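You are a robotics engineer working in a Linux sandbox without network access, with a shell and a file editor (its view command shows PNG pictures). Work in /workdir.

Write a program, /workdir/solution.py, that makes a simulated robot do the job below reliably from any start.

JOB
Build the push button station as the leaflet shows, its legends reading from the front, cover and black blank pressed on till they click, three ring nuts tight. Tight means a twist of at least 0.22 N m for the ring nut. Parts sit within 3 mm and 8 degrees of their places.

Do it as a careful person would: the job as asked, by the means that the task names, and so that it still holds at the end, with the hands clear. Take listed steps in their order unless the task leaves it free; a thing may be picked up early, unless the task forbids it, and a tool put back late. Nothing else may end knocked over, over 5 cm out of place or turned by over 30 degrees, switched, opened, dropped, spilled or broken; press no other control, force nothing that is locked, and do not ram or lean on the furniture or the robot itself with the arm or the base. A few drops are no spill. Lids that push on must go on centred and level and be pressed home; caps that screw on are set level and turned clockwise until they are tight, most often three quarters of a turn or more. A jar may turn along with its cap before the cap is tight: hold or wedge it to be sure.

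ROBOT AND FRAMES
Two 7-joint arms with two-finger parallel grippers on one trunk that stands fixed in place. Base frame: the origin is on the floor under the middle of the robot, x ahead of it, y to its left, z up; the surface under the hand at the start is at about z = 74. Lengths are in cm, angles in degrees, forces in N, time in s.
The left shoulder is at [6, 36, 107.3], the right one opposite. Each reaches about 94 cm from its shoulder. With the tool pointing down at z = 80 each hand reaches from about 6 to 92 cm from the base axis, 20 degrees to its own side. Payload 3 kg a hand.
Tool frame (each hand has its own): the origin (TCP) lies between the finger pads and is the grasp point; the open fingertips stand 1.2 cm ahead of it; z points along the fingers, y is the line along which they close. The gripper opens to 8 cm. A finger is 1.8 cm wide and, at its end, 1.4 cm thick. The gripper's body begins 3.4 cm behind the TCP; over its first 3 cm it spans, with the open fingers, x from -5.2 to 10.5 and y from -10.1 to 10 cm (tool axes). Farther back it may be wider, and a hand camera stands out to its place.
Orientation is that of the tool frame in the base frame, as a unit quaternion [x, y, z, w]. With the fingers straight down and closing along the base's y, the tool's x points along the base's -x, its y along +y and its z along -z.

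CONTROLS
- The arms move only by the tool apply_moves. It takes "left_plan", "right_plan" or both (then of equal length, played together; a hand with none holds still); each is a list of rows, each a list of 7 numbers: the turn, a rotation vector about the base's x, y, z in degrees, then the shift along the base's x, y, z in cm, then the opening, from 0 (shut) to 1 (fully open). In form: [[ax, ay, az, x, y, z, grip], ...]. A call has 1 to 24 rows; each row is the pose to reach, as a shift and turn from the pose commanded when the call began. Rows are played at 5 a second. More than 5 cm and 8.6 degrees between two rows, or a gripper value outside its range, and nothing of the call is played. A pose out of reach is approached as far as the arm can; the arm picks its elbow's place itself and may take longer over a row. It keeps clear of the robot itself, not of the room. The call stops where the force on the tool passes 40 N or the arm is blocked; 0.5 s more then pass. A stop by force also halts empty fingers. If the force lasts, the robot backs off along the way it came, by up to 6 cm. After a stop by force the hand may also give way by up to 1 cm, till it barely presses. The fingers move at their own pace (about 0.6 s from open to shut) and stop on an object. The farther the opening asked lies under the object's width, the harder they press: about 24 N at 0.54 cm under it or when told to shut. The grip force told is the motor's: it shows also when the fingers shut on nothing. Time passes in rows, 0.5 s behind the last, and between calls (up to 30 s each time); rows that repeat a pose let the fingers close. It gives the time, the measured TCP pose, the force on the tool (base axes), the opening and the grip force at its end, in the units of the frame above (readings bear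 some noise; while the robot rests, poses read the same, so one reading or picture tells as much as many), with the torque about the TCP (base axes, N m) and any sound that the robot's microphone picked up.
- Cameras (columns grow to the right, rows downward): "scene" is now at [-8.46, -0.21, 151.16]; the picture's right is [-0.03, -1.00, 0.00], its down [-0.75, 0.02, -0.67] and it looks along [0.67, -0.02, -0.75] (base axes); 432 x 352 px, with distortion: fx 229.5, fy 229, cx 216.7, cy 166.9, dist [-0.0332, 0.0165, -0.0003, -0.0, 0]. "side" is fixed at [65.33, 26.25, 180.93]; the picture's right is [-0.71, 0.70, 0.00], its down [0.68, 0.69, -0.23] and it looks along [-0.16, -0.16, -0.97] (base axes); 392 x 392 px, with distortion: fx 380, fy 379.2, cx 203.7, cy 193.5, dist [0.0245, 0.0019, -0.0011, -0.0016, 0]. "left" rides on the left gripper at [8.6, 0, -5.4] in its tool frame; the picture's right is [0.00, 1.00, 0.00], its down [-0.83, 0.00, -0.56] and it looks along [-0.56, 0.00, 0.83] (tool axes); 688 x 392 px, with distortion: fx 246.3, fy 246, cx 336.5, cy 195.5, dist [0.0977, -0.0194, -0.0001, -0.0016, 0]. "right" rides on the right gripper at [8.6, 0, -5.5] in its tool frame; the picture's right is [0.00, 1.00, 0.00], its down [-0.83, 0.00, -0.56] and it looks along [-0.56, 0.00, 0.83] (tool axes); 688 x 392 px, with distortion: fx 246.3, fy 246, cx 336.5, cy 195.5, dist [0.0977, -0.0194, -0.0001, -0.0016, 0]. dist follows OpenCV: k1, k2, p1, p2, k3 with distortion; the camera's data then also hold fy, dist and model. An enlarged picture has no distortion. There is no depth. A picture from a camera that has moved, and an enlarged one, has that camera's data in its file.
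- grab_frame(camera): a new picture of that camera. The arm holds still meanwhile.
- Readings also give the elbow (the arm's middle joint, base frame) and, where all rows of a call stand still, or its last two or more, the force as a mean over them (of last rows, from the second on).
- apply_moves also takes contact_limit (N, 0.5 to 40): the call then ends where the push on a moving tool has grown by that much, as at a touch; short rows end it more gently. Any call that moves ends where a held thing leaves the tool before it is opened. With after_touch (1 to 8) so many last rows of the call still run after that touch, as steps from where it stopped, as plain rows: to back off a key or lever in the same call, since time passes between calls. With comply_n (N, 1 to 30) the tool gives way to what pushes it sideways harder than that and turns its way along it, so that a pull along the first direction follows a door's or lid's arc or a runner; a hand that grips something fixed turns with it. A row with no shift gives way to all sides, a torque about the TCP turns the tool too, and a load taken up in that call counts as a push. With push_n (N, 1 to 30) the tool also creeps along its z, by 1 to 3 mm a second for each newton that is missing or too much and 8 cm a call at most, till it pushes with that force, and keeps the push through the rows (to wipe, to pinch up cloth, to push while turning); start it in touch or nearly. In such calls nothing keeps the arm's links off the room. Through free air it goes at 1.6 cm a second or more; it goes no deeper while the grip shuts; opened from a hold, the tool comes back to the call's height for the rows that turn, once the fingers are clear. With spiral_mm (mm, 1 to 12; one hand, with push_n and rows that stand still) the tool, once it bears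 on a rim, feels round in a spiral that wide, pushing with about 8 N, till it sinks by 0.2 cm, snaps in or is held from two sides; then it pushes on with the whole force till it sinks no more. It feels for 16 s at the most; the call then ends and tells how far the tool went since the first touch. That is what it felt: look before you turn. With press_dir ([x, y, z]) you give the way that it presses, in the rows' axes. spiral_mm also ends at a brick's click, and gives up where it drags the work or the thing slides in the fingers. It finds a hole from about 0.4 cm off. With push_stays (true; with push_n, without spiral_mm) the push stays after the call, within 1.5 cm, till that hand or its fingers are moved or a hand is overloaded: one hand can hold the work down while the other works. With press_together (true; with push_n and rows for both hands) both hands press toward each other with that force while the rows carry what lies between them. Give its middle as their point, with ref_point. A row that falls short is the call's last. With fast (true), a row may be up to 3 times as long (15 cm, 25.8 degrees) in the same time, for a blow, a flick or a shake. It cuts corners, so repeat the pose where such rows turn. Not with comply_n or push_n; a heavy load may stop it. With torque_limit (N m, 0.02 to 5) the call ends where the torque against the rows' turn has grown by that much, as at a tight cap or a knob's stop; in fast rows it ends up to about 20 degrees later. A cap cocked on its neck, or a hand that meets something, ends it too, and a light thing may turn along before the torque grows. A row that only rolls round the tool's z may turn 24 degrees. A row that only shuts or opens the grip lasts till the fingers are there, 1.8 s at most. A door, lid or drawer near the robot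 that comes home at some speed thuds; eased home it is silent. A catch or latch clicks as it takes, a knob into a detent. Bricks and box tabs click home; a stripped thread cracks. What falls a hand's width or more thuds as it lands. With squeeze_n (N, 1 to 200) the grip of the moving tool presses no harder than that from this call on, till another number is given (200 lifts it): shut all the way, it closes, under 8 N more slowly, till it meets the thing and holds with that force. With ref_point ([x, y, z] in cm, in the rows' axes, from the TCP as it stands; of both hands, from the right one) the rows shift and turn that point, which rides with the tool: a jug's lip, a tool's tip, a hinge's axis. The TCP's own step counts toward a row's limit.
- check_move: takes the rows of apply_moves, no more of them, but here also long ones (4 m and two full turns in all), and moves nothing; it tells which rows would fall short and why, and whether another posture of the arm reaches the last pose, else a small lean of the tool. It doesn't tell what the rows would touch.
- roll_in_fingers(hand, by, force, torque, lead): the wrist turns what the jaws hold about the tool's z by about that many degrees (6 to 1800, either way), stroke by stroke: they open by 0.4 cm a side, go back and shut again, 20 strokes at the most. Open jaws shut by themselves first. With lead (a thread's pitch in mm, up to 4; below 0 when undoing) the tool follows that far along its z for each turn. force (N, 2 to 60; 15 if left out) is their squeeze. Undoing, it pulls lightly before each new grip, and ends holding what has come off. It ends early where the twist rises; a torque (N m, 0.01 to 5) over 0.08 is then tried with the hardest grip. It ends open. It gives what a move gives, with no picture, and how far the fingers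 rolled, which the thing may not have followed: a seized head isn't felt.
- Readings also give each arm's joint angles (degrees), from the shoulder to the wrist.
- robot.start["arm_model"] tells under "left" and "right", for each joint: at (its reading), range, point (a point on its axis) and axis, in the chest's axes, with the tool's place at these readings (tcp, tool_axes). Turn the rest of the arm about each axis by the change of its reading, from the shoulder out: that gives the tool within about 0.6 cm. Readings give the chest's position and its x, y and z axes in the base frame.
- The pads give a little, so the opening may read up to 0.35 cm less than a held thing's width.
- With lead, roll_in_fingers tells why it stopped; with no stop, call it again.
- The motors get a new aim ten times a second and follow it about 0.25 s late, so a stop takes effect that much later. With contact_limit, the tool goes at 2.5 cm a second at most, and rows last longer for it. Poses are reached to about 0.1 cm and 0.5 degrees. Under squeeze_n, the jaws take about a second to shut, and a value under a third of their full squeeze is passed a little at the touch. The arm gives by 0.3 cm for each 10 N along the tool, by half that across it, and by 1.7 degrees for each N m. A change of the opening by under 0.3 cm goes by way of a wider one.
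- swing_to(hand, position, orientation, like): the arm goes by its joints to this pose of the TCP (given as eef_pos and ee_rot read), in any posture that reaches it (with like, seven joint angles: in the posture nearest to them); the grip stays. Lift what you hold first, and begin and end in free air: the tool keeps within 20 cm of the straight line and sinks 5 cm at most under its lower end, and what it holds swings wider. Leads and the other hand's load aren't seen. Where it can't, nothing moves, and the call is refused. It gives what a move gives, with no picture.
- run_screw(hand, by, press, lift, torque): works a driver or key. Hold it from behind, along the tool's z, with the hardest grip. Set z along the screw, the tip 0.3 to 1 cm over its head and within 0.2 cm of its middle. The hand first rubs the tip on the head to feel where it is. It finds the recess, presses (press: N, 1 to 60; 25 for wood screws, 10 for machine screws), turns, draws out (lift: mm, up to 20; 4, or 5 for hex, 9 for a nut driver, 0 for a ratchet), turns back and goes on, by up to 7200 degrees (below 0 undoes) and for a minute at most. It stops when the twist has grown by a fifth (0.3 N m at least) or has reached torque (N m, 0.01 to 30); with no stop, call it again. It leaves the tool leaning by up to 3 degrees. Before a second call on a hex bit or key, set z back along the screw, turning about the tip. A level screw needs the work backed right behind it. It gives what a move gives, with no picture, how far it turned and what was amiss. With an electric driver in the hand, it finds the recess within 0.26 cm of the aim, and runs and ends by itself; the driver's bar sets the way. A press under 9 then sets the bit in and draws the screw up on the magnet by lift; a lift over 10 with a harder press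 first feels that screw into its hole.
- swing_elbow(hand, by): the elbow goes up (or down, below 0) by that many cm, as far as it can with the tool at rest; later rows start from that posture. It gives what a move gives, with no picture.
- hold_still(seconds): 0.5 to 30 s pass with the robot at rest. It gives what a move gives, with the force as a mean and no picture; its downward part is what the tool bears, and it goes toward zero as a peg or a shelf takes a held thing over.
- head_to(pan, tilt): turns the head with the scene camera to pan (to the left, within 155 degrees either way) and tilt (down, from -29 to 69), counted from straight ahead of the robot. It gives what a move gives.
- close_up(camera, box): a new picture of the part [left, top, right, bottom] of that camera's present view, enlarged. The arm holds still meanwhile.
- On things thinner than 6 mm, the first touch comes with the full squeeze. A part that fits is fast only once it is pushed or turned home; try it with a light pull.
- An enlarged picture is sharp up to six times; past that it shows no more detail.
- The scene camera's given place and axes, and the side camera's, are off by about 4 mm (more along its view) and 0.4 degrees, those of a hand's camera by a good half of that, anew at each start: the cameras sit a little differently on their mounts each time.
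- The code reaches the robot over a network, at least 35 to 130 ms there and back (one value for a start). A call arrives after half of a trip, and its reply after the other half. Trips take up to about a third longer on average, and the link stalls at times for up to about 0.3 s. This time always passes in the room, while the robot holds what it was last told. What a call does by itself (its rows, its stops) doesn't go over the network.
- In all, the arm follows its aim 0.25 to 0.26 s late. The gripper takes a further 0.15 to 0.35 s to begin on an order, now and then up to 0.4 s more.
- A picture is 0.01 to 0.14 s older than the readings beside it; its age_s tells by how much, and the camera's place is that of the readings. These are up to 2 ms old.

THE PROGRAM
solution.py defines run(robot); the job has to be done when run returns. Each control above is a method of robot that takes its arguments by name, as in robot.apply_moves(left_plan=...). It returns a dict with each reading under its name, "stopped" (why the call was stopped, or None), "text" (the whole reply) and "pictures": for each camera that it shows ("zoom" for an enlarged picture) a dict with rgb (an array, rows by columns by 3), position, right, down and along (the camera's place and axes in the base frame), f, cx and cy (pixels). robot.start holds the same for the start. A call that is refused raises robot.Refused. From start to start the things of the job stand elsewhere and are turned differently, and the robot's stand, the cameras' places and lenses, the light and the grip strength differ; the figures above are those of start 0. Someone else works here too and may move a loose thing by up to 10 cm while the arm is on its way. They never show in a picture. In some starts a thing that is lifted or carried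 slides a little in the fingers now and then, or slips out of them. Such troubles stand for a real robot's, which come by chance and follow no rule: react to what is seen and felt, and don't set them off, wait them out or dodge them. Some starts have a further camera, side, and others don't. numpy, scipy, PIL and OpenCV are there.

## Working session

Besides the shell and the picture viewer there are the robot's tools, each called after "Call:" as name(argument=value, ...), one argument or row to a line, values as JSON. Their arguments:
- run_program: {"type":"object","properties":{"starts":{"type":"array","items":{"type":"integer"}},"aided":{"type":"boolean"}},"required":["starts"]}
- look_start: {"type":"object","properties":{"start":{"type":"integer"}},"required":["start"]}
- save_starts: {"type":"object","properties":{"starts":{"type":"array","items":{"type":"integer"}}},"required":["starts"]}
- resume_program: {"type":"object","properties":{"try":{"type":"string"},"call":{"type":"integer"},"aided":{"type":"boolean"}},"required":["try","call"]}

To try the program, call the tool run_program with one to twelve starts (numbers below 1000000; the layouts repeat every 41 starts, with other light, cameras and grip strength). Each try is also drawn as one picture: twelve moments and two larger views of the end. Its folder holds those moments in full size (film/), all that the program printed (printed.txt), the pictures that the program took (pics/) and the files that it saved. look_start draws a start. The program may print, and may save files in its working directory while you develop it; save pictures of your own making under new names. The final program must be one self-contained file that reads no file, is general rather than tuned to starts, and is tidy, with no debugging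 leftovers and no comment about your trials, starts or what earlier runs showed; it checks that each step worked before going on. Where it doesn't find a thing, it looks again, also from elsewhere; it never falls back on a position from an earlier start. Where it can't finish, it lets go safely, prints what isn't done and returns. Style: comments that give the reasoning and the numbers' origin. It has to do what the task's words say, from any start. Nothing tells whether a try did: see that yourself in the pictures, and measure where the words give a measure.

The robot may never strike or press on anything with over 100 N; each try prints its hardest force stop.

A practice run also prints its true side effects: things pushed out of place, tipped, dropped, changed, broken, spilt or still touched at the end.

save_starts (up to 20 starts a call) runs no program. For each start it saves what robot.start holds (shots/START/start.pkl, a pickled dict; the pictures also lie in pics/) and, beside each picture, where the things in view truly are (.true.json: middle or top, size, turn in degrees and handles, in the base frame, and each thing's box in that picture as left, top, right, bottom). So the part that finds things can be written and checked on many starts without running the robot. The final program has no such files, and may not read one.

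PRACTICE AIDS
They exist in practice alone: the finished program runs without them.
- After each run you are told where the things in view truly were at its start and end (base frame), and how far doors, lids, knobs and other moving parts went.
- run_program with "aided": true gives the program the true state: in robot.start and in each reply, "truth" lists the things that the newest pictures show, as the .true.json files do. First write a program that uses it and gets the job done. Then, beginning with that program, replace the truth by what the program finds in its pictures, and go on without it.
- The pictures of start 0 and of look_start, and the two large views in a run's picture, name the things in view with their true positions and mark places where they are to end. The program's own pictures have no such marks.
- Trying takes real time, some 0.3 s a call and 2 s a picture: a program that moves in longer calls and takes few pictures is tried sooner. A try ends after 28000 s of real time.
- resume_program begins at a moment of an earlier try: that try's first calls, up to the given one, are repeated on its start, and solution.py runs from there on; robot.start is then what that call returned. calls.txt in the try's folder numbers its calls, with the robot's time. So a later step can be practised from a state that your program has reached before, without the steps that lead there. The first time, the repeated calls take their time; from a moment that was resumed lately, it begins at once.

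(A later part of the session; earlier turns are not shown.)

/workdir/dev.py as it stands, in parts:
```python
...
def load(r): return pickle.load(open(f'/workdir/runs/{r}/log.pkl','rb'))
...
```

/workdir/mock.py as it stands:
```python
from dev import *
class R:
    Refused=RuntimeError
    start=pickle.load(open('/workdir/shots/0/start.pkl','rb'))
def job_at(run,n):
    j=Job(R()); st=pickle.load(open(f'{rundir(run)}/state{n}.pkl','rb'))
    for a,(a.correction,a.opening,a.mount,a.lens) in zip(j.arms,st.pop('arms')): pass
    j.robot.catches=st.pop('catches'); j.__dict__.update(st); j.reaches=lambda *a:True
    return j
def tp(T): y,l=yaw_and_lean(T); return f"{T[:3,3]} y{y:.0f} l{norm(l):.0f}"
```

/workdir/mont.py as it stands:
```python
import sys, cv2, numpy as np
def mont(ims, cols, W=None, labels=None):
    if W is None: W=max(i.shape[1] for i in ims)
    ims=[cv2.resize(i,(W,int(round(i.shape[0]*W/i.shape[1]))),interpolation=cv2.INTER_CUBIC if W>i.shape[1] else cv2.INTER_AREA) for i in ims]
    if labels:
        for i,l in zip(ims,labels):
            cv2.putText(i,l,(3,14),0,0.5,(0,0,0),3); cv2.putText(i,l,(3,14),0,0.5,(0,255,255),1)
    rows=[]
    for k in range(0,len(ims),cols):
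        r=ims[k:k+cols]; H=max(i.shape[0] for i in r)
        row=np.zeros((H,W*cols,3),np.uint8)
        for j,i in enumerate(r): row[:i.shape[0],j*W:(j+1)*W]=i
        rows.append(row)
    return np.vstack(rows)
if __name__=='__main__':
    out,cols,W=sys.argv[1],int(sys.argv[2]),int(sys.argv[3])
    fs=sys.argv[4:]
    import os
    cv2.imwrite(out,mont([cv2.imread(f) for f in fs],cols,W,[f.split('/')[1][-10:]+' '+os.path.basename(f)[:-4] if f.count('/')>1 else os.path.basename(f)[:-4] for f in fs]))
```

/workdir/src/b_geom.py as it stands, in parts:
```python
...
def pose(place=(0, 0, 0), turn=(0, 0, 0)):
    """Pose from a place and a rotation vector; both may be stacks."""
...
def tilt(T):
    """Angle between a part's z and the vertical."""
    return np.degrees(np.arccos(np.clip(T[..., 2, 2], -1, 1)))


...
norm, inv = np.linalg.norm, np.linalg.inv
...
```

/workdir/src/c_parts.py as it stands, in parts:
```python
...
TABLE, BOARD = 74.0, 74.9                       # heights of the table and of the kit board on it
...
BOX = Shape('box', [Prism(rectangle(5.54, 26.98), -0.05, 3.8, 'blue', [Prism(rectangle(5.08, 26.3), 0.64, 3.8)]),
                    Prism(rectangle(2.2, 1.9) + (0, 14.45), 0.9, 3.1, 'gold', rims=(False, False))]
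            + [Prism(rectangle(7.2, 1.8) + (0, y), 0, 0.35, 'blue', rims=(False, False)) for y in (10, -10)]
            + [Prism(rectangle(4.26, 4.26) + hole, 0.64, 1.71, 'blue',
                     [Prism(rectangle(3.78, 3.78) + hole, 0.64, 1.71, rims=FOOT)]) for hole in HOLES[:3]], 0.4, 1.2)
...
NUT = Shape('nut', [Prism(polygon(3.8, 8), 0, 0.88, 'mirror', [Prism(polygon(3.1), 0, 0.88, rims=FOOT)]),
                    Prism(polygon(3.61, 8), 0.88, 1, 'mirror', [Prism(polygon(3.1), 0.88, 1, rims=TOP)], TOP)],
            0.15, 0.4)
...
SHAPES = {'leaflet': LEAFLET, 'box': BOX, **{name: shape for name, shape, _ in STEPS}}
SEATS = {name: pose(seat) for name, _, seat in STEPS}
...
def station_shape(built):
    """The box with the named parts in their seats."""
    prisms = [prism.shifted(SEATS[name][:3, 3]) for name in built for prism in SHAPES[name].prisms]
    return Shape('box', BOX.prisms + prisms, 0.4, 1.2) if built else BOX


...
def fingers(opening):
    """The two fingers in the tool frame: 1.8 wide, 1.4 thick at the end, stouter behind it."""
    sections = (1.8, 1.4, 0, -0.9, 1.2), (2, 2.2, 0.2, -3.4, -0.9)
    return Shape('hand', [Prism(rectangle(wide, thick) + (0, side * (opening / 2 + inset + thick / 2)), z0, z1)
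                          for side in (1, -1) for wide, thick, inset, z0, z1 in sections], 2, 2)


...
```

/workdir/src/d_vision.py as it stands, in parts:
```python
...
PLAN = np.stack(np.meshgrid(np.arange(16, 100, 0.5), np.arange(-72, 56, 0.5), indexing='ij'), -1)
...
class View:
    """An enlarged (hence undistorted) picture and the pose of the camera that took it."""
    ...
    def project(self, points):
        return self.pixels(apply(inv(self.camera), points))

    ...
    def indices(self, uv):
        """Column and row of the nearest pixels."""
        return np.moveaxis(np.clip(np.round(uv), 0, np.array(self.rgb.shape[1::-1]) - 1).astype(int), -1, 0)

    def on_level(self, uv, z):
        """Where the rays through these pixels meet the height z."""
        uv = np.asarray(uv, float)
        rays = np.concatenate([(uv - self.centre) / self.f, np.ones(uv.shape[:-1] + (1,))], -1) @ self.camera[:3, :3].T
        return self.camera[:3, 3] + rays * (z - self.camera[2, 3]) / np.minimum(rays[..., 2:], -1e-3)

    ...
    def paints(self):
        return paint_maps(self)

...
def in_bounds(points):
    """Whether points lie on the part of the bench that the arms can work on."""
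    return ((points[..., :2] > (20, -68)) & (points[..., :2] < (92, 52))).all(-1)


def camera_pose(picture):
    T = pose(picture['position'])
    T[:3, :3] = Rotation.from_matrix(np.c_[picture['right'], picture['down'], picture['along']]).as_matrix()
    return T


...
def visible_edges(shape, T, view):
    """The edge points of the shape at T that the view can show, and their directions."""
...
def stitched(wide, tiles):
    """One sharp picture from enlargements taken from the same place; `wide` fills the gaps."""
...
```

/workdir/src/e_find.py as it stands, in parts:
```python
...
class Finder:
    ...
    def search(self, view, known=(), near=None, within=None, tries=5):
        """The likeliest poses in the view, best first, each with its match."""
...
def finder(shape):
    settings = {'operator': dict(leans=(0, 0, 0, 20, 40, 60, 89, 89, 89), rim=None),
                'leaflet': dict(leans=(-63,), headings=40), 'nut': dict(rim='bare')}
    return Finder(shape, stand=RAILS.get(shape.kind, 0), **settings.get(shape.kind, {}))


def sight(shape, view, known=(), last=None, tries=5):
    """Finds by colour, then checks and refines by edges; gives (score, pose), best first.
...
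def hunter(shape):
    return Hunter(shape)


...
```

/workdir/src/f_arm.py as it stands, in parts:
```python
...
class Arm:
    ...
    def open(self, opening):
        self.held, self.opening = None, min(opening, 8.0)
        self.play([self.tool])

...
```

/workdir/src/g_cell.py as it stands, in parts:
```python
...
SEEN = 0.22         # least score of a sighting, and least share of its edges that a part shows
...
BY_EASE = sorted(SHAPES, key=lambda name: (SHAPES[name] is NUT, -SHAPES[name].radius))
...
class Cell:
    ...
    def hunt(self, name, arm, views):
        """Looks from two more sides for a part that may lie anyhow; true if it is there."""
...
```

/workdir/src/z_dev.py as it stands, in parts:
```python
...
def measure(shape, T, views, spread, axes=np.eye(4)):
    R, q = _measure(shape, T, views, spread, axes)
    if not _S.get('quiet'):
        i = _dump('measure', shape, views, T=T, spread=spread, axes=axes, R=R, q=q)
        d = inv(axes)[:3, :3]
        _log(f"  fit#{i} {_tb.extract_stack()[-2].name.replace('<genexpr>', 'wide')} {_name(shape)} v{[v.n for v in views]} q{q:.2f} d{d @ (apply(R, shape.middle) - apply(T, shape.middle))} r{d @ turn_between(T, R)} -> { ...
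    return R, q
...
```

View /workdir/tmp/m.png

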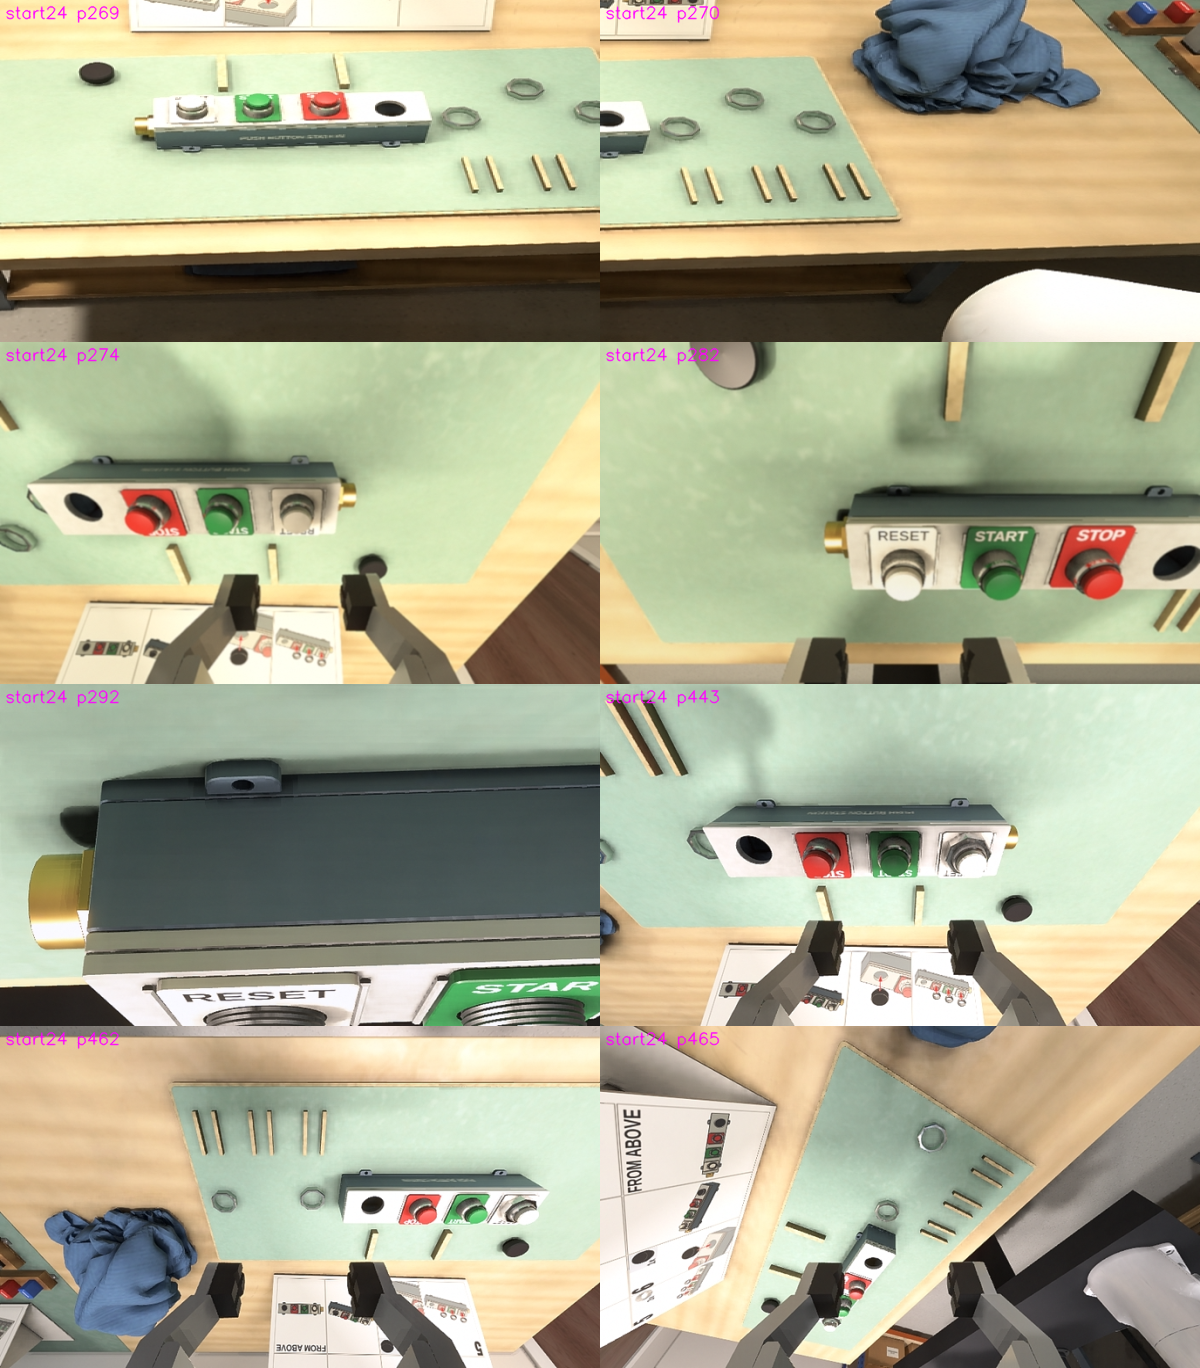

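```bash
cd /workdir && sed -n 135,265p src/d_vision.py
```

```text
    around = cv2.medianBlur(np.clip(light * 60 + 150, 0, 255).astype(np.uint8), window) / np.float32(60) - 2.5

    def above(x, limit, soft):
        return np.clip((x - limit) / soft + 0.5, 0, 1).astype(np.float32)

    def near(hue_r, hue_b, reach):
        return above(-np.hypot(r - hue_r, b - hue_b), -reach, 0.06)

    grey, black = near(0.17, 0.09, 0.125), above(-light, 0.75, 0.3)
    maps = {'board': near(0, 0, 0.075) * (1 - black), 'wood': near(0.32, -0.16, 0.12) * (1 - black),
            'red': above(r, 0.55, 0.2) * above(b, -0.2, 0.15), 'green': above(-r - b, 0.27, 0.15),
            'gold': cv2.dilate(above(-b, 0.36, 0.15) * above(r, 0.1, 0.1), np.ones((5, 5))),
            'blue': above(b - r, 0.09, 0.08) * above(b, 0.04, 0.06) * above(-light, 0.0, 0.3),
            'white': grey * above(light, -0.3, 0.4), 'black': black * near(0.3, -0.05, 0.38),
            'metal': near(0.13, 0.06, 0.105) * above(light, -1.2, 0.4)}
    shaded = above(abs(around - light), 0.15, 0.15)
    maps['ground'] = np.maximum(maps['board'], maps['wood'])
    maps['mirror'] = np.maximum(shaded * near(0.1, 0, 0.22) * above(light, -1.3, 0.3), maps['metal'])
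    maps['print'] = 1 - maps['ground']
    maps['bare'] = maps['ground'] * (1 - shaded)
    return maps


# ---------------------------------------------------------------- measuring by edges

def visible_edges(shape, T, view):
    """The edge points of the shape at T that the view can show, and their directions."""
    eye = apply(inv(T), view.camera[:3, 3])
    rays = unit(eye - shape.edges[:, :3])
    # A smooth side shows an edge only where it turns away from the eye.
    rows = shape.edges[(rays * shape.edges[:, 6:9]).sum(1) * (rays * shape.edges[:, 9:]).sum(1) <= 0]
    rows = rows[view.inside(view.project(apply(T, rows[:, :3])), 4)]
    rows = rows[~shape.hides(rows[:, :3], unit(eye - rows[:, :3]))]
    return rows[~view.hidden(apply(T, rows[:, :3])), :6]


def edge_peaks(view, uv, across, reach):
    """Edges met on a line across each point: their offsets (px) and strengths (0 to 1)."""
    steps = np.arange(-reach - 2, reach + 3)
    line = uv[:, None] + steps[:, None] * across[:, None]
    along = across[:, None, ::-1] * (1, -1)
    profile = sum(sample(view.tone, line + k * along) for k in (-2, 0, 2)) / 3
    slope = norm(profile[:, 2:] - profile[:, :-2], axis=-1) * view.inside(line[:, 1:-1], 2)
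    left, mid, right = slope[:, :-2], slope[:, 1:-1], slope[:, 2:]
    offsets = steps[2:-2] + np.clip((right - left) / np.maximum(2 * (2 * mid - left - right), 1e-6), -0.5, 0.5)
    return offsets, ((mid > left) & (mid >= right)) * mid ** 2 / (mid ** 2 + 0.6 ** 2)


def align(shape, views, places, spread, rounds=((150, 1.0), (30, 0.3), (1, 0.1))):
    """Lays the shape's edges on those in the views; gives the best x and the share of edges met.

    places(x, view) gives the poses of the shape and of the camera; x is 0 with
    standard deviations `spread` beforehand. An edge easily settles on its
    neighbour, so each round descends from many starts and keeps the best.
    """
    rng = np.random.default_rng(0)
    spread = np.asarray(spread, float)
    free = np.eye(len(spread)) * spread
    best, quality = np.zeros(len(spread)), 0.0      # in units of the spread

    def seen(u, view, points):
        T, camera = places(u * spread, view)
        return view.pixels(apply(inv(camera) @ T, points))

    for starts, scatter in rounds:
        lines = []
        for view in views:
            rows = visible_edges(shape, places(best * spread, view)[0], view)
            rows = rows[rng.permutation(len(rows))[:500]]
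            uv = seen(best, view, rows[:, :3])
            across = unit(seen(best, view, rows[:, :3] + 0.01 * rows[:, 3:]) - uv)[:, ::-1] * (1, -1)
            rates = np.stack([((seen(best + 0.01 * e, view, rows[:, :3]) - uv) * across).sum(1) * 100
                              for e in np.eye(len(free))], 1)
            if len(rows):
                lines.append((view, uv, across, rates))
        if sum(len(line[1]) for line in lines) < 25:
            return best * spread, 0.0
        J = np.concatenate([line[3] for line in lines])
        reach = int(np.clip(2.5 * scatter * np.median(norm(J, axis=1)) + 4, 6, 70))
        offsets, strengths = map(np.concatenate, zip(*[edge_peaks(*line[:3], reach) for line in lines]))
        row = np.arange(len(J))
        squares = (J[:, :, None] * J[:, None]).reshape(len(J), -1)
        trust = 150 * len(lines) / len(J)           # neighbouring points don't err independently
        step = rng.normal(size=(starts, len(free))) * scatter
        step[0] = 0
        for width in np.geomspace(max(reach / 7, 1.5), 1.0, 4):
            # For each offset, the edge that pulls hardest on a point there.
            pull, target = np.zeros_like(strengths), np.zeros_like(offsets)
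            for k in range(-int(2.5 * width), int(2.5 * width) + 1):
                this = np.roll(strengths, k, 1) * np.exp(-k * k / 2 / width ** 2)
                target, pull = np.where(this > pull, np.roll(offsets, k, 1), target), np.maximum(this, pull)
            for _ in range(4):
                moved = step @ J.T
                column = np.clip(np.round(moved).astype(int) + reach, 0, 2 * reach)
                aim = target[row, column]
                weight = strengths[row, np.clip(np.round(aim).astype(int) + reach, 0, 2 * reach)]
                weight = weight * (pull[row, column] > 0) * np.exp(-(aim - moved) ** 2 / 2 / width ** 2)
                merit = trust * weight.sum(1) - 0.5 * ((best + step) ** 2).sum(1)
                H = (weight @ squares).reshape(starts, len(free), -1) * trust / width ** 2 + np.eye(len(free))
                step = np.linalg.solve(H, ((weight * aim) @ J * trust / width ** 2 - best)[..., None])[..., 0]
        winner = merit.argmax()
        best, quality = best + step[winner], weight[winner].mean()
    return best * spread, quality


def measure(shape, T, views, spread, axes=np.eye(4)):
    """The shape's pose near T, free by `spread` (3 shifts, 3 turns) in the given axes."""
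    start = inv(axes) @ T @ pose(shape.middle)

    def moved(x):
        return axes @ nudged(start, x) @ pose(-shape.middle)

    x, quality = align(shape, views, lambda x, view: (moved(x), view.camera), spread)
    return moved(x), quality


def stitched(wide, tiles):
    """One sharp picture from enlargements taken from the same place; `wide` fills the gaps."""
    f = 680.0
    height, width = np.array(wide['rgb'].shape[:2]) * f / wide['f']
    out = dict(wide, f=f, cx=wide['cx'] * f / wide['f'], cy=wide['cy'] * f / wide['f'])
    pixels = np.moveaxis(np.indices((int(height), int(width)), np.float32)[::-1], 0, -1)
    rays = (pixels - np.float32([out['cx'], out['cy']])) / f
    total, weights = 0, 0
    for picture in [wide] + tiles:
        uv = rays * picture['f'] + np.float32([picture['cx'], picture['cy']])
        margin = np.minimum(uv, np.float32(picture['rgb'].shape[1::-1]) - 1 - uv).min(-1)
        weight = np.float32(0.01) if picture is wide else np.clip(margin, 0, 15)[..., None]
        total, weights = total + weight * sample(picture['rgb'], uv), weights + weight
    return dict(out, rgb=(total / weights).astype(np.uint8))
```

```bash
cd /workdir && cat src/e_find.py
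```

```text
# ---------------------------------------------------------------- finding by colour

DIRECTIONS = unit(np.random.default_rng(1).normal(size=(400, 3)))


class Finder:
    """Finds a shape by how well its paints, and the bench around it, match a picture.

    leans: the angles about its y at which it may rest; stand: the height of its rails.
    """

    def __init__(self, shape, leans=(0,), headings=180, stand=0.0, rim='ground'):
        self.shape, self.leans, self.stand = shape, np.array(leans, float), stand
        self.headings = headings
        skin, paint = shape.skin, shape.paint
        if rim:
            # A strip of bench round the part and in its holes tells it from larger things.
            rest = pose(turn=(0, leans[0], 0))
            corners = apply(rest, shape.corners)
            step = 0.3 + shape.radius / 20
            axes = [np.arange(c.min() - 3 * step, c.max() + 3 * step, step) for c in corners.T]
            bench = apply(inv(rest), np.stack(np.meshgrid(*axes[:2], corners[:, 2].min()), -1).reshape(-1, 3))
            away = shape.distance(bench + rest[2, :3] * shape.middle[2] * 1.5)
            bench = bench[(away > 0.5 * step) & (away < 2 * step)]
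            skin = np.r_[skin, np.c_[bench, np.tile((*rest[2, :3], step ** 2), (len(bench), 1))]]
            paint = np.r_[paint, [rim] * len(bench)]
        # The area that each point shows from each direction, nothing where the part hides it.
        shown = np.maximum(DIRECTIONS @ skin[:, 3:6].T, 0) * skin[:, 6]
        way, point = np.nonzero(shown)
        shown[way, point] *= ~shape.hides(skin[point, :3], DIRECTIONS[way])
        used = shown.any(0)
        self.points, self.shown = skin[used, :3], shown[:, used]
        self.names, self.paint = np.unique(paint[used], return_inverse=True)
        say = np.sqrt(np.bincount(self.paint, self.shown.sum(0)))
        self.say = say / say.sum()                  # a small paint, like the gland's brass, still counts

    def poses(self, rows, level):
        """Rows of x, y (of the middle), heading and lean, as poses resting on the bench."""
        T = spin(rows[:, 2]) @ pose(turn=np.outer(rows[:, 3], (0, 1, 0)))
        low = (self.shape.corners @ T[:, 2, :3].T).min(0)
        middle = T[:, :3, :3] @ self.shape.middle
        return at(T, np.c_[rows[:, :2] - middle[:, :2], level + self.stand - low])

    def weigh(self, T, view, maps):
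        """For a stack of poses, each point's area and how well its paint matches."""
        local = inv(view.camera) @ T
        eye = inv(local)[:, :3, 3] - self.shape.middle
        uv = view.pixels(apply(local, self.points))
        u, v = view.indices(uv)
        return self.shown[(eye @ DIRECTIONS.T).argmax(1)], np.where(view.inside(uv), maps[self.paint, v, u], 0.4)

    def maps(self, view, known=()):
        """The paint maps, where what is known already counts neither for nor against."""
        maps = np.stack([view.paints[name] for name in self.names])
        for shape, T in known:
            mask = view.covered([(shape, T)])
            for k, name in enumerate(self.names):
                if name in shape.paint or name in ('metal', 'mirror', 'black', 'white', 'print'):
                    maps[k][mask] = np.minimum(maps[k][mask], 0.3)
                elif name in ('ground', 'bare'):
                    maps[k][mask] = 0.5
        return maps

    def match(self, T, view, maps=None):
        """How well the paints match at T: a geometric mean, so that none may be missing."""
        area, fit = (a[0] for a in self.weigh(T[None], view, self.maps(view) if maps is None else maps))
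        shares = np.bincount(self.paint, area * fit) / (np.bincount(self.paint, area) + 0.3)
        return np.prod((shares + 0.005) ** self.say)

    def search(self, view, known=(), near=None, within=None, tries=5):
        """The likeliest poses in the view, best first, each with its match."""
        rng = np.random.default_rng(0)
        maps = self.maps(view, known)
        # Seeds are the places on the bench around which all the paints are present.
        height = self.poses(np.array([[0, 0, 0, self.leans[0]]]), BOARD)[0, 2] @ (*self.shape.middle, 1)
        blur = min(self.shape.radius * 0.8, 11)
        heat = np.prod([ndimage.gaussian_filter((view.plan(m * view.bench, height) > 0.5) * 1.0, blur)
                        for m in maps[self.say > 0.15]], axis=0)
        heat *= ndimage.gaussian_filter(view.plan(view.paints['ground'], height), self.shape.radius + 5) > 0.22
        heat *= view.plan(view.bench, TABLE) > 0.5
        heat *= in_bounds(PLAN) if near is None else norm(PLAN - near[:2], axis=-1) < within
        peaks = np.argwhere((heat == ndimage.maximum_filter(heat, 7)) & (heat > 0.03 * heat.max()))
        board, wood = (ndimage.gaussian_filter(view.plan(view.paints[name], BOARD), 3) for name in ('board', 'wood'))

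        def placed(rows):
            return self.poses(rows, np.where(on_plan(board > wood, rows), BOARD, TABLE))

        wander = np.array([*[max(0.3 * self.shape.radius, 1.2)] * 2, 20, np.ptp(self.leans) / 6])

        def best_of(rows, keep):
            rows[:, 3] = np.clip(rows[:, 3], self.leans.min(), self.leans.max())
            area, fit = self.weigh(placed(rows), view, maps)
            merit = (area * (2 * fit - 1)).sum(1)
            return rows[np.argsort(-merit)[:keep]], merit.max()

        def scattered(peak, n):
            return np.c_[PLAN[tuple(peak)] + rng.normal(size=(n, 2)) * wander[:2],
                         rng.uniform(-1, 1, n) * self.headings, rng.choice(self.leans, n)]

        peaks = sorted(peaks, key=lambda p: -heat[tuple(p)])[:40]
        if len(peaks) > tries:
            peaks = peaks[:2] + sorted(peaks[2:], key=lambda p: -best_of(scattered(p, 200), 1)[1])[:tries - 2]
        found = []
        for peak in peaks:
            best = best_of(scattered(peak, 900), 60)[0]
            for k, keep in enumerate((30, 15, 8, 4, 2, 1), 1):
                others = best[rng.integers(len(best), size=300)] + rng.normal(size=(300, 4)) * wander * 0.62 ** k
                best = best_of(np.r_[best, others], keep)[0]
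            T = placed(best)[0]
            found.append((self.match(T, view, maps), T))
        return sorted(found, key=lambda f: -f[0])


@lru_cache(None)
def finder(shape):
    settings = {'operator': dict(leans=(0, 0, 0, 20, 40, 60, 89, 89, 89), rim=None),
                'leaflet': dict(leans=(-63,), headings=40), 'nut': dict(rim='bare')}
    return Finder(shape, stand=RAILS.get(shape.kind, 0), **settings.get(shape.kind, {}))


def sight(shape, view, known=(), last=None, tries=5):
    """Finds by colour, then checks and refines by edges; gives (score, pose), best first.

    With the pose in which it was last seen, it is looked for there and as far around as it may have been moved.
    """
    kind, search = shape.kind, finder(shape)
    maps = search.maps(view, known)
    candidates = search.search(view, known, None if last is None else apply(last, shape.middle), 14, tries)
    # Colour alone hardly tells these parts from themselves turned about.
    turns = {'box': (0, 180), 'cover': (0, 180), 'plate': (0, 90, 180, 270), 'nut': (0, 22.5)}.get(kind, (0,))
    spread = {'operator': (0.3, 0.3, 0.3, 7, 7, 7), 'cover': (0.4, 0.4, 0.4, 2, 2, 1.5),
              'box': (0.4, 0.4, 0.01, 0.01, 0.01, 1.5),
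              'leaflet': (1, 1, 0.01, 0.5, 0.5, 2)}.get(kind, (0.3, 0.3, 0.25, 0.5, 0.5, 8))
    starts = [] if last is None else [last]
    for k, (match, T) in enumerate(candidates):
        twin = any(norm(apply(T, shape.middle) - apply(other, shape.middle)) < 0.7 for _, other in candidates[:k])
        if match > max(0.3, 0.65 * candidates[0][0]) and not twin:
            starts.append(T)

    def scored(T):
        T, quality = measure(shape, T, [view], spread)
        # Where the gland is hidden, the box is taken to stand with its front to the robot.
        return search.match(T, view, maps) * quality * (0.6 if kind == 'box' and T[0, 0] < 0 else 1), T

    found = [max((scored(T @ spin(turn)) for turn in turns), key=lambda f: f[0]) for T in starts]
    return sorted(found, key=lambda f: -f[0])


class Hunter(Finder):
    """Finds a part in any attitude, also on or against other things, in views from several sides."""

    def __init__(self, shape):
        super().__init__(shape, rim=None)
        rng = np.random.default_rng(0)
        some = rng.permutation(len(self.points))[:90]
        self.points, self.paint, self.shown = self.points[some], self.paint[some], self.shown[:, some]
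        self.shown = self.shown / self.shown.sum(1).mean()
        self.edges = rng.permutation(shape.edges[~shape.edges[:, 6:].any(1)])[:90, :6]
        way, point = np.indices((len(DIRECTIONS), len(self.edges))).reshape(2, -1)
        self.clear = ~shape.hides(self.edges[point, :3], DIRECTIONS[way]).reshape(len(DIRECTIONS), -1)

    def maps(self, view, known=()):
        """The paint maps, halved where the bench or a known thing would look the same."""
        expected = view.paints['bare'].copy()
        for paint, pixels in view.outlines(known):
            if paint:
                expected[pixels] = view.paints[paint][pixels]
        maps = np.stack([view.paints[name] * (1 - expected / 2) for name in self.names])
        maps[:, view.covered(view.hand)] = 0.45
        return maps

    @staticmethod
    def lines(view, known, widths):
        """For each width (px) and six directions, how much nearer than usual a pixel is to an unexplained edge."""
        dx, dy = cv2.Sobel(view.tone, -1, 1, 0), cv2.Sobel(view.tone, -1, 0, 1)
        angle = np.arctan2(-2 * (dx * dy).sum(-1), (dy * dy - dx * dx).sum(-1))      # twice the edge's own
        edges = cv2.Canny((view.tone * 15.9).astype(np.uint8), 16, 30) > 0
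        strokes = []
        for shape, T in known:
            rows = visible_edges(shape, T, view)
            strokes.append(apply(T, rows[:, :3] + np.multiply.outer((-0.2, 0.2), rows[:, 3:])))
        ends = view.project(np.concatenate(strokes, axis=1)).swapaxes(0, 1)
        along = 2 * np.arctan2(*(ends[:, 1] - ends[:, 0]).T[::-1])
        distances = []
        for direction in np.arange(6) * np.pi / 3:
            explained = np.zeros(edges.shape, np.uint8)
            cv2.polylines(explained, np.round(ends[np.cos(along - direction) > 0.4]).astype(np.int32), False, 1, 3)
            found = edges & (np.cos(angle - direction) > 0.7) & (explained == 0)
            distances.append(cv2.distanceTransform((~found).astype(np.uint8), cv2.DIST_L2, 3))
        near = [[np.exp(-(np.minimum(d, 99) / width) ** 2 / 2) for d in distances] for width in widths]
        return np.array([[m - cv2.GaussianBlur(m, (0, 0), 3 * widths[0]) for m in maps] for maps in near])

    def merit(self, T, view, maps, lines):
        area, fit = self.weigh(T, view, maps)
        local = inv(view.camera) @ T
        points, ways = apply(local, self.edges[:, :3]), self.edges[:, 3:] @ local[:, :3, :3].swapaxes(1, 2)
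        du, dv = np.moveaxis(ways[..., :2] - points[..., :2] * ways[..., 2:] / points[..., 2:], -1, 0)
        u, v = view.indices(view.pixels(points))
        met = lines[np.round(np.arctan2(dv, du) * 6 / np.pi).astype(int) % 6, v, u]
        clear = self.clear[((inv(local)[:, :3, 3] - self.shape.middle) @ DIRECTIONS.T).argmax(1)]
        return (area * (2 * fit - 1)).sum(1) + 3 * (met * clear).sum(1) / clear.sum(1)

    def hunt(self, views, known, point, levels, starts):
        """(score, pose) within 14 cm of the point, best first. levels: a plan of the bench's height."""
        shape, rng = self.shape, np.random.default_rng(0)
        relief = levels.copy()
        for other, T in known:
            if other is not LEAFLET:
                skin = apply(T, other.fine_skin[:, :3])
                np.maximum.at(relief, plan_cells(skin), skin[:, 2])
        relief = ndimage.minimum_filter(relief, 2)
        maps = [self.maps(view, known) for view in views]
        lines = [self.lines(view, known, np.array([0.25, 0.1]) * view.f / norm(view.camera[:3, 3] - point))
                 for view in views]

        def resting(count):
            """Dropped at random: flat, on a side or upside down, and tilted by little or much."""
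            yaws = spin(rng.uniform(0, 360, count))
            flips = pose(turn=np.outer(rng.choice((0, 0, 90, 180), count), (0, 1, 0)))
            turns = rng.normal(size=(count, 3)) * rng.choice((1, 15, 35), (count, 1))
            T = pose(point + rng.uniform(-14, 14, (count, 3)), turns) @ yaws @ flips
            T = T @ spin(90 * rng.integers(4, size=count)) @ pose(-shape.middle)
            under = apply(T, self.edges[:, :3])
            T[:, 2, 3] += (on_plan(relief, under) - under[..., 2]).max(1)
            return T

        def best_of(T, sharp, cells, each):
            """The best few in each of the best cells of 1.5 cm, so that no one place takes all."""
            merit = sum(self.merit(T, view, m, edges[sharp]) for view, m, edges in zip(views, maps, lines))
            T = T[np.argsort(-merit)[:4000]]
            cell = np.round(apply(T, shape.middle[None])[:, 0] / 1.5) @ (1, 1e3, 1e6)
            return np.concatenate([T[cell == c][:each] for c in list(dict.fromkeys(cell))[:cells]])

        best = np.concatenate([best_of(resting(8000), 0, 80, 4) for _ in range(20)])
        for k, (cells, each) in enumerate(((80, 8), (40, 8), (24, 6), (16, 4), (10, 3), (7, 1))):
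            wander = rng.normal(size=(8000, 6)) * np.repeat((0.5, 30 / shape.radius), 3) * 0.72 ** k
            parents = best[rng.integers(len(best), size=len(wander))]
            others = nudged(parents @ pose(shape.middle), wander) @ pose(-shape.middle)
            best = best_of(np.r_[best, others], int(k > 2), cells, each)
        found = []
        for T in (*starts, *best):
            T, quality = measure(shape, T, views, (0.25, 0.25, 0.25, *[15 / shape.radius] * 3))
            area, fit = np.concatenate([self.weigh(T[None], view, m) for view, m in zip(views, maps)], axis=1)
            # It has to rest on the bench, a rail or a known thing, and not reach into them.
            points = apply(T, shape.points)
            room = min((points[:, 2] - on_plan(levels, points)).min(),
                       *(other.distance(apply(inv(U), points)).min() for other, U in known))
            rests = np.exp(-2 * max(-0.35 - room, room - 1.1, 0))
            found.append((quality * np.sqrt((area * fit).sum() / area.sum()) * rests, T))
        return sorted(found, key=lambda f: -f[0])


@lru_cache(None)
def hunter(shape):
    return Hunter(shape)


def by_legend(shape, T, views):
    """A plate has the same edges either way up; turns T over if the print says so."""
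    zone = apply(T, np.mgrid[1.3:2.3:0.04, -1.7:1.7:0.04, 0.14:0.2].reshape(3, -1).T)
    votes = 0
    for view in views:
        uv, eye = view.project(zone), view.camera[:3, 3] - zone.mean(0)
        shown, facing = view.inside(uv) & ~view.hidden(zone), unit(eye) @ T[:3, 2]
        tone = view.tone.mean(-1)
        detail = sample(tone - cv2.GaussianBlur(tone, (0, 0), 0.2 * view.f / norm(eye)), uv[None])[0]
        if shown.mean() > 0.3:
            printed = np.clip(np.percentile(abs(detail[shown]), 70) - PRINT, -PRINT, PRINT)
            votes += shown.mean() * facing ** 3 * view.f / norm(eye) * printed
    return T if votes >= 0 else T @ shape.over


def by_ends(shape, T, views):
    """The cover's holes repeat, so most of its edges also fit one hole along; shifts T if the colours say so."""
    shifted = [T] + [T @ pose((0, side * (HOLES[0][1] - HOLES[1][1]), 0)) for side in (1, -1)]
    votes = np.array([3.0, 0, 0])       # in cm^2 as seen: T has a lead of a tenth of one hole's stretch
    for view in views:
        white = np.maximum(2 * hunter(shape).maps(view, view.blockers)[0] - 1, 0)
        evidence = white - view.paints['ground'] - view.paints['blue']
        for k, U in enumerate(shifted):
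            points = apply(U, shape.skin[:, :3])
            uv = view.project(points)
            facing = (unit(view.camera[:3, 3] - points) @ U[:3, :3] * shape.skin[:, 3:6]).sum(1)
            area = shape.skin[:, 6] * np.maximum(facing, 0) * (view.inside(uv) & ~view.hidden(points))
            votes[k] += area @ sample(evidence, uv[None])[0]
    return shifted[votes.argmax()]


def resolved(shape, T, views):
    """T, or the pose with much the same edges that the views speak for."""
    test = {'plate': by_legend, 'cover': by_ends}.get(shape.kind)
    return test(shape, T, views) if test else T
```

```bash
cd /workdir && cat > fp.py <<'E'
from dev import *
import json
def pic(run,n):
    d=json.load(open(f'/workdir/runs/{run}/pics/{n:03d}_zoom.json')); d['rgb']=cv2.imread(f'/workdir/runs/{run}/pics/{n:03d}_zoom.png')[...,::-1].copy(); return d
def head(run,n=None):
    if n is None: n=int(sorted(glob.glob(f'/workdir/runs/{run}/pics/*_zoom.json'))[0].split('/')[-1][:3])
    return View(stitched(pic(run,n),[pic(run,n+k) for k in (1,2,3)]))
def surveyed(v):
    known=[];out={}
    for name in BY_EASE:
        f=sight(SHAPES[name],v,known,tries=7)
        out[name]=f
        if f and f[0][0]>0.6*SEEN: known.append((SHAPES[name],f[0][1]))
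    return out
E
cat > tmp/c.py <<'E'
from fp import *
v=head('039_start24')
o=surveyed(v)
for k,f in o.items(): print(k,[(round(s,2),T[:2,3].round().tolist()) for s,T in f[:3]])
known=[(SHAPES[k],f[0][1]) for k,f in o.items() if f and 'nut' not in k]
c=finder(NUT).search(v,known,tries=7); print([(round(s,2),T[:2,3].round().tolist()) for s,T in c])
uv=v.project([(58,-33,75)])[0].astype(int); sl=np.s_[uv[1]-90:uv[1]+90,uv[0]-200:uv[0]+200]
g=lambda m: cv2.cvtColor((m[sl]*255).astype(np.uint8),cv2.COLOR_GRAY2BGR)
cv2.imwrite('tmp/m.png',np.vstack([np.hstack([v.rgb[sl][...,::-1],g(v.paints['mirror']),g(v.paints['bare'])]),np.hstack([g(v.paints['ground']),g(v.paints['board']),g(v.bench)])]))
print(v.rgb[uv[1]+20,uv[0]], v.rgb[uv[1],uv[0]+190])
E
./py tmp/c.py
```

```text
leaflet [(np.float64(0.53), [88.0, -12.0]), (np.float64(0.52), [88.0, -12.0]), (np.float64(0.41), [90.0, -11.0])]
box [(np.float64(0.51), [58.0, -7.0])]
cover [(np.float64(0.52), [70.0, -7.0])]
white operator [(np.float64(0.41), [83.0, 18.0]), (np.float64(0.25), [47.0, -15.0]), (np.float64(0.09), [71.0, 33.0])]
green operator [(np.float64(0.5), [75.0, 35.0])]
red operator [(np.float64(0.53), [47.0, -15.0])]
white plate [(np.float64(0.73), [49.0, -33.0])]
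green plate [(np.float64(0.6), [49.0, -40.0])]
red plate [(np.float64(0.46), [48.0, -25.0])]
blank [(np.float64(0.57), [70.0, 13.0])]
white nut [(np.float64(0.0), [48.0, 18.0]), (np.float64(0.0), [47.0, -1.0])]
green nut [(np.float64(0.0), [48.0, 18.0]), (np.float64(0.0), [47.0, -1.0])]
red nut [(np.float64(0.0), [48.0, 18.0]), (np.float64(0.0), [47.0, -1.0])]
[(np.float64(0.73), [48.0, 18.0]), (np.float64(0.72), [47.0, -1.0]), (np.float64(0.72), [47.0, -1.0]), (np.float64(0.72), [47.0, -1.0]), (np.float64(0.72), [47.0, -1.0]), (np.float64(0.72), [47.0, -1.0]), (np.float64(0.72), [47.0, -1.0])]
[204 227 189] [224 185 130]
```

View /workdir/tmp/m.png

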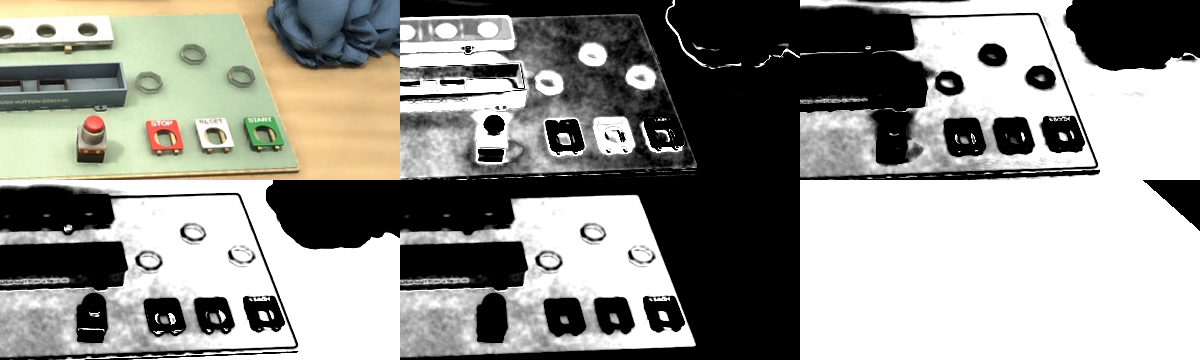

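```bash
cd /workdir && cat > tmp/c.py <<'E'
from fp import *
import os
runs=sorted(glob.glob('/workdir/runs/039_start*'))
for r in runs:
    r=os.path.basename(r); v=head(r)
    rgb=cv2.GaussianBlur(v.rgb.astype(np.float32),(0,0),1.5)
    logs=np.log(rgb+6); hue=logs[...,::2]-logs[...,1:2]
    vac=ndimage.binary_opening(v.paints['board']*v.bench>0.5,iterations=4)
    lab,_=ndimage.label(vac); cells=np.argwhere(vac & in_bounds(v.on_level(np.moveaxis(np.indices(vac.shape)[::-1],0,-1),TABLE)))
    hull=cv2.fillConvexPoly(np.zeros(vac.shape,np.uint8),cv2.convexHull(cells[:,::-1].astype(np.int32)),1)>0
    flat=ndimage.maximum_filter(rgb[...,1],9)-ndimage.minimum_filter(rgb[...,1],9)<10
    m=hull&flat&(hue[...,0]<-0.02)&(hue[...,1]<0)
    G=rgb[...,1]; s=''
    for lo in range(110,255,15):
        k=m&(G>=lo)&(G<lo+15)
        if k.sum()>300: s+=f' {lo}:({np.median(hue[k][:,0]):.2f},{np.median(hue[k][:,1]):.2f})'
    w=(v.paints['wood']*v.bench>0.5)&flat; t=''
    for lo in range(110,255,30):
        k=w&(rgb[...,0]>=lo)&(rgb[...,0]<lo+30)
        if k.sum()>300: t+=f' {lo}:({np.median(hue[k][:,0]):.2f},{np.median(hue[k][:,1]):.2f})'
    print(r[4:],f"cover {v.paints['board'][m].mean():.2f} metal {v.paints['metal'][m].mean():.2f}",s,'| wood',t)
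E
./py tmp/c.py
```

```text
start20 cover 1.00 metal 0.01  170:(-0.16,-0.16) 185:(-0.16,-0.16) | wood  140:(0.12,-0.34) 170:(0.13,-0.32) 200:(0.13,-0.30)
start21 cover 1.00 metal 0.03  155:(-0.10,-0.19) 170:(-0.10,-0.19) | wood  170:(0.19,-0.36) 200:(0.19,-0.34) 230:(0.18,-0.31)
start22 cover 1.00 metal 0.18  140:(-0.15,-0.16) 155:(-0.14,-0.15) 170:(-0.12,-0.16) | wood  140:(0.15,-0.32) 170:(0.15,-0.31) 200:(0.17,-0.31)
start23 cover 1.00 metal 0.06  155:(-0.16,-0.15) 170:(-0.16,-0.15) 185:(-0.15,-0.15) 200:(-0.15,-0.15) | wood  170:(0.14,-0.31) 200:(0.13,-0.29) 230:(0.12,-0.28)
start24 cover 0.72 metal 0.59  200:(-0.11,-0.18) 215:(-0.10,-0.18) 230:(-0.07,-0.19) 245:(-0.07,-0.17) | wood  200:(0.18,-0.34) 230:(0.17,-0.32)
start25 cover 1.00 metal 0.02  155:(-0.17,-0.15) 170:(-0.17,-0.15) 185:(-0.16,-0.15) | wood  170:(0.13,-0.32) 200:(0.13,-0.29)
start26 cover 1.00 metal 0.01  170:(-0.23,-0.08) 185:(-0.23,-0.07) | wood  140:(0.06,-0.23) 170:(0.07,-0.22) 200:(0.06,-0.20)
start27 cover 1.00 metal 0.01  170:(-0.21,-0.09) 185:(-0.21,-0.09) 200:(-0.21,-0.09) | wood  170:(0.09,-0.24) 200:(0.08,-0.23) 230:(0.07,-0.23)
start28 cover 1.00 metal 0.06  185:(-0.14,-0.21) 200:(-0.12,-0.21) 215:(-0.12,-0.21) | wood  170:(0.15,-0.38) 200:(0.16,-0.38) 230:(0.16,-0.36)
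start29 cover 1.00 metal 0.06  140:(-0.20,-0.15) 155:(-0.18,-0.13) 170:(-0.18,-0.13) 185:(-0.17,-0.13) | wood  140:(0.12,-0.30) 170:(0.12,-0.29) 200:(0.11,-0.27)
```

```bash
cd /workdir && cat > tmp/c.py <<'E'
from fp import *
run='039_start24'
h=head(run)
def hv(n,w=4.9):
    v=View(pic(run,n)); mount=inv(Arm(R,'right').tool)@camera_pose(R.start['pictures']['right']); v.tool=v.given@inv(mount); v.hand=[(fingers(w),v.tool)]; return v
from mock import R
built=tuple(list(SEATS)[:7])
for ns,seat in (((274,282,286),'white nut'),((303,306,309),'white nut'),((443,446,449),'green nut')):
    views=[hv(n) for n in ns]
    box=pose((58.05,-8,BOARD))
    if seat=='green nut': built+=('white nut',)
    for v in views:
        v.blockers=v.hand; T,q=measure(station_shape(built),box,[v],(.25,.25,.03,.01,.01,1.5)); box=T
    known=[(BOX,box)]+[(SHAPES[n],box@SEATS[n]) for n in built]
    for v in views: v.blockers=v.hand+known
    last=box@SEATS[seat]
    f=hunter(NUT).hunt(views,known,np.r_[last[:2,3],BOARD+3],np.full(PLAN.shape[:2],BOARD),[last])
    for s,T in f[:4]:
        vis=[len(visible_edges(NUT,T,v)) for v in views]
        print(ns,round(s,2),(inv(box)@T)[:3,3],round(tilt(T)),vis)
print(len(NUT.edges))
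E
./py tmp/c.py
```

```text
(274, 282, 286) 0.29 [12.026 20.092  0.408] 6 [186, 185, 124]
(274, 282, 286) 0.27 [12.042 19.997  2.554] 73 [23, 160, 121]
(274, 282, 286) 0.24 [12.186 19.389  1.668] 70 [96, 147, 82]
(274, 282, 286) 0.23 [12.015 19.995  2.56 ] 74 [25, 162, 121]
(303, 306, 309) 0.41 [3.372 9.116 2.703] 84 [22, 168, 170]
(303, 306, 309) 0.41 [3.347 5.715 2.592] 82 [24, 167, 168]
(303, 306, 309) 0.39 [ 2.763 10.549  2.677] 87 [39, 235, 247]
(303, 306, 309) 0.3 [ 2.627 10.138  2.998] 79 [45, 220, 244]
(443, 446, 449) 0.3 [11.047 18.405  2.597] 110 [296, 258, 0]
(443, 446, 449) 0.26 [10.703 18.218  2.729] 103 [299, 242, 0]
(443, 446, 449) 0.25 [11.039 19.041  2.651] 92 [322, 272, 0]
(443, 446, 449) 0.23 [11.58  18.848  1.821] 125 [208, 244, 0]
416
```

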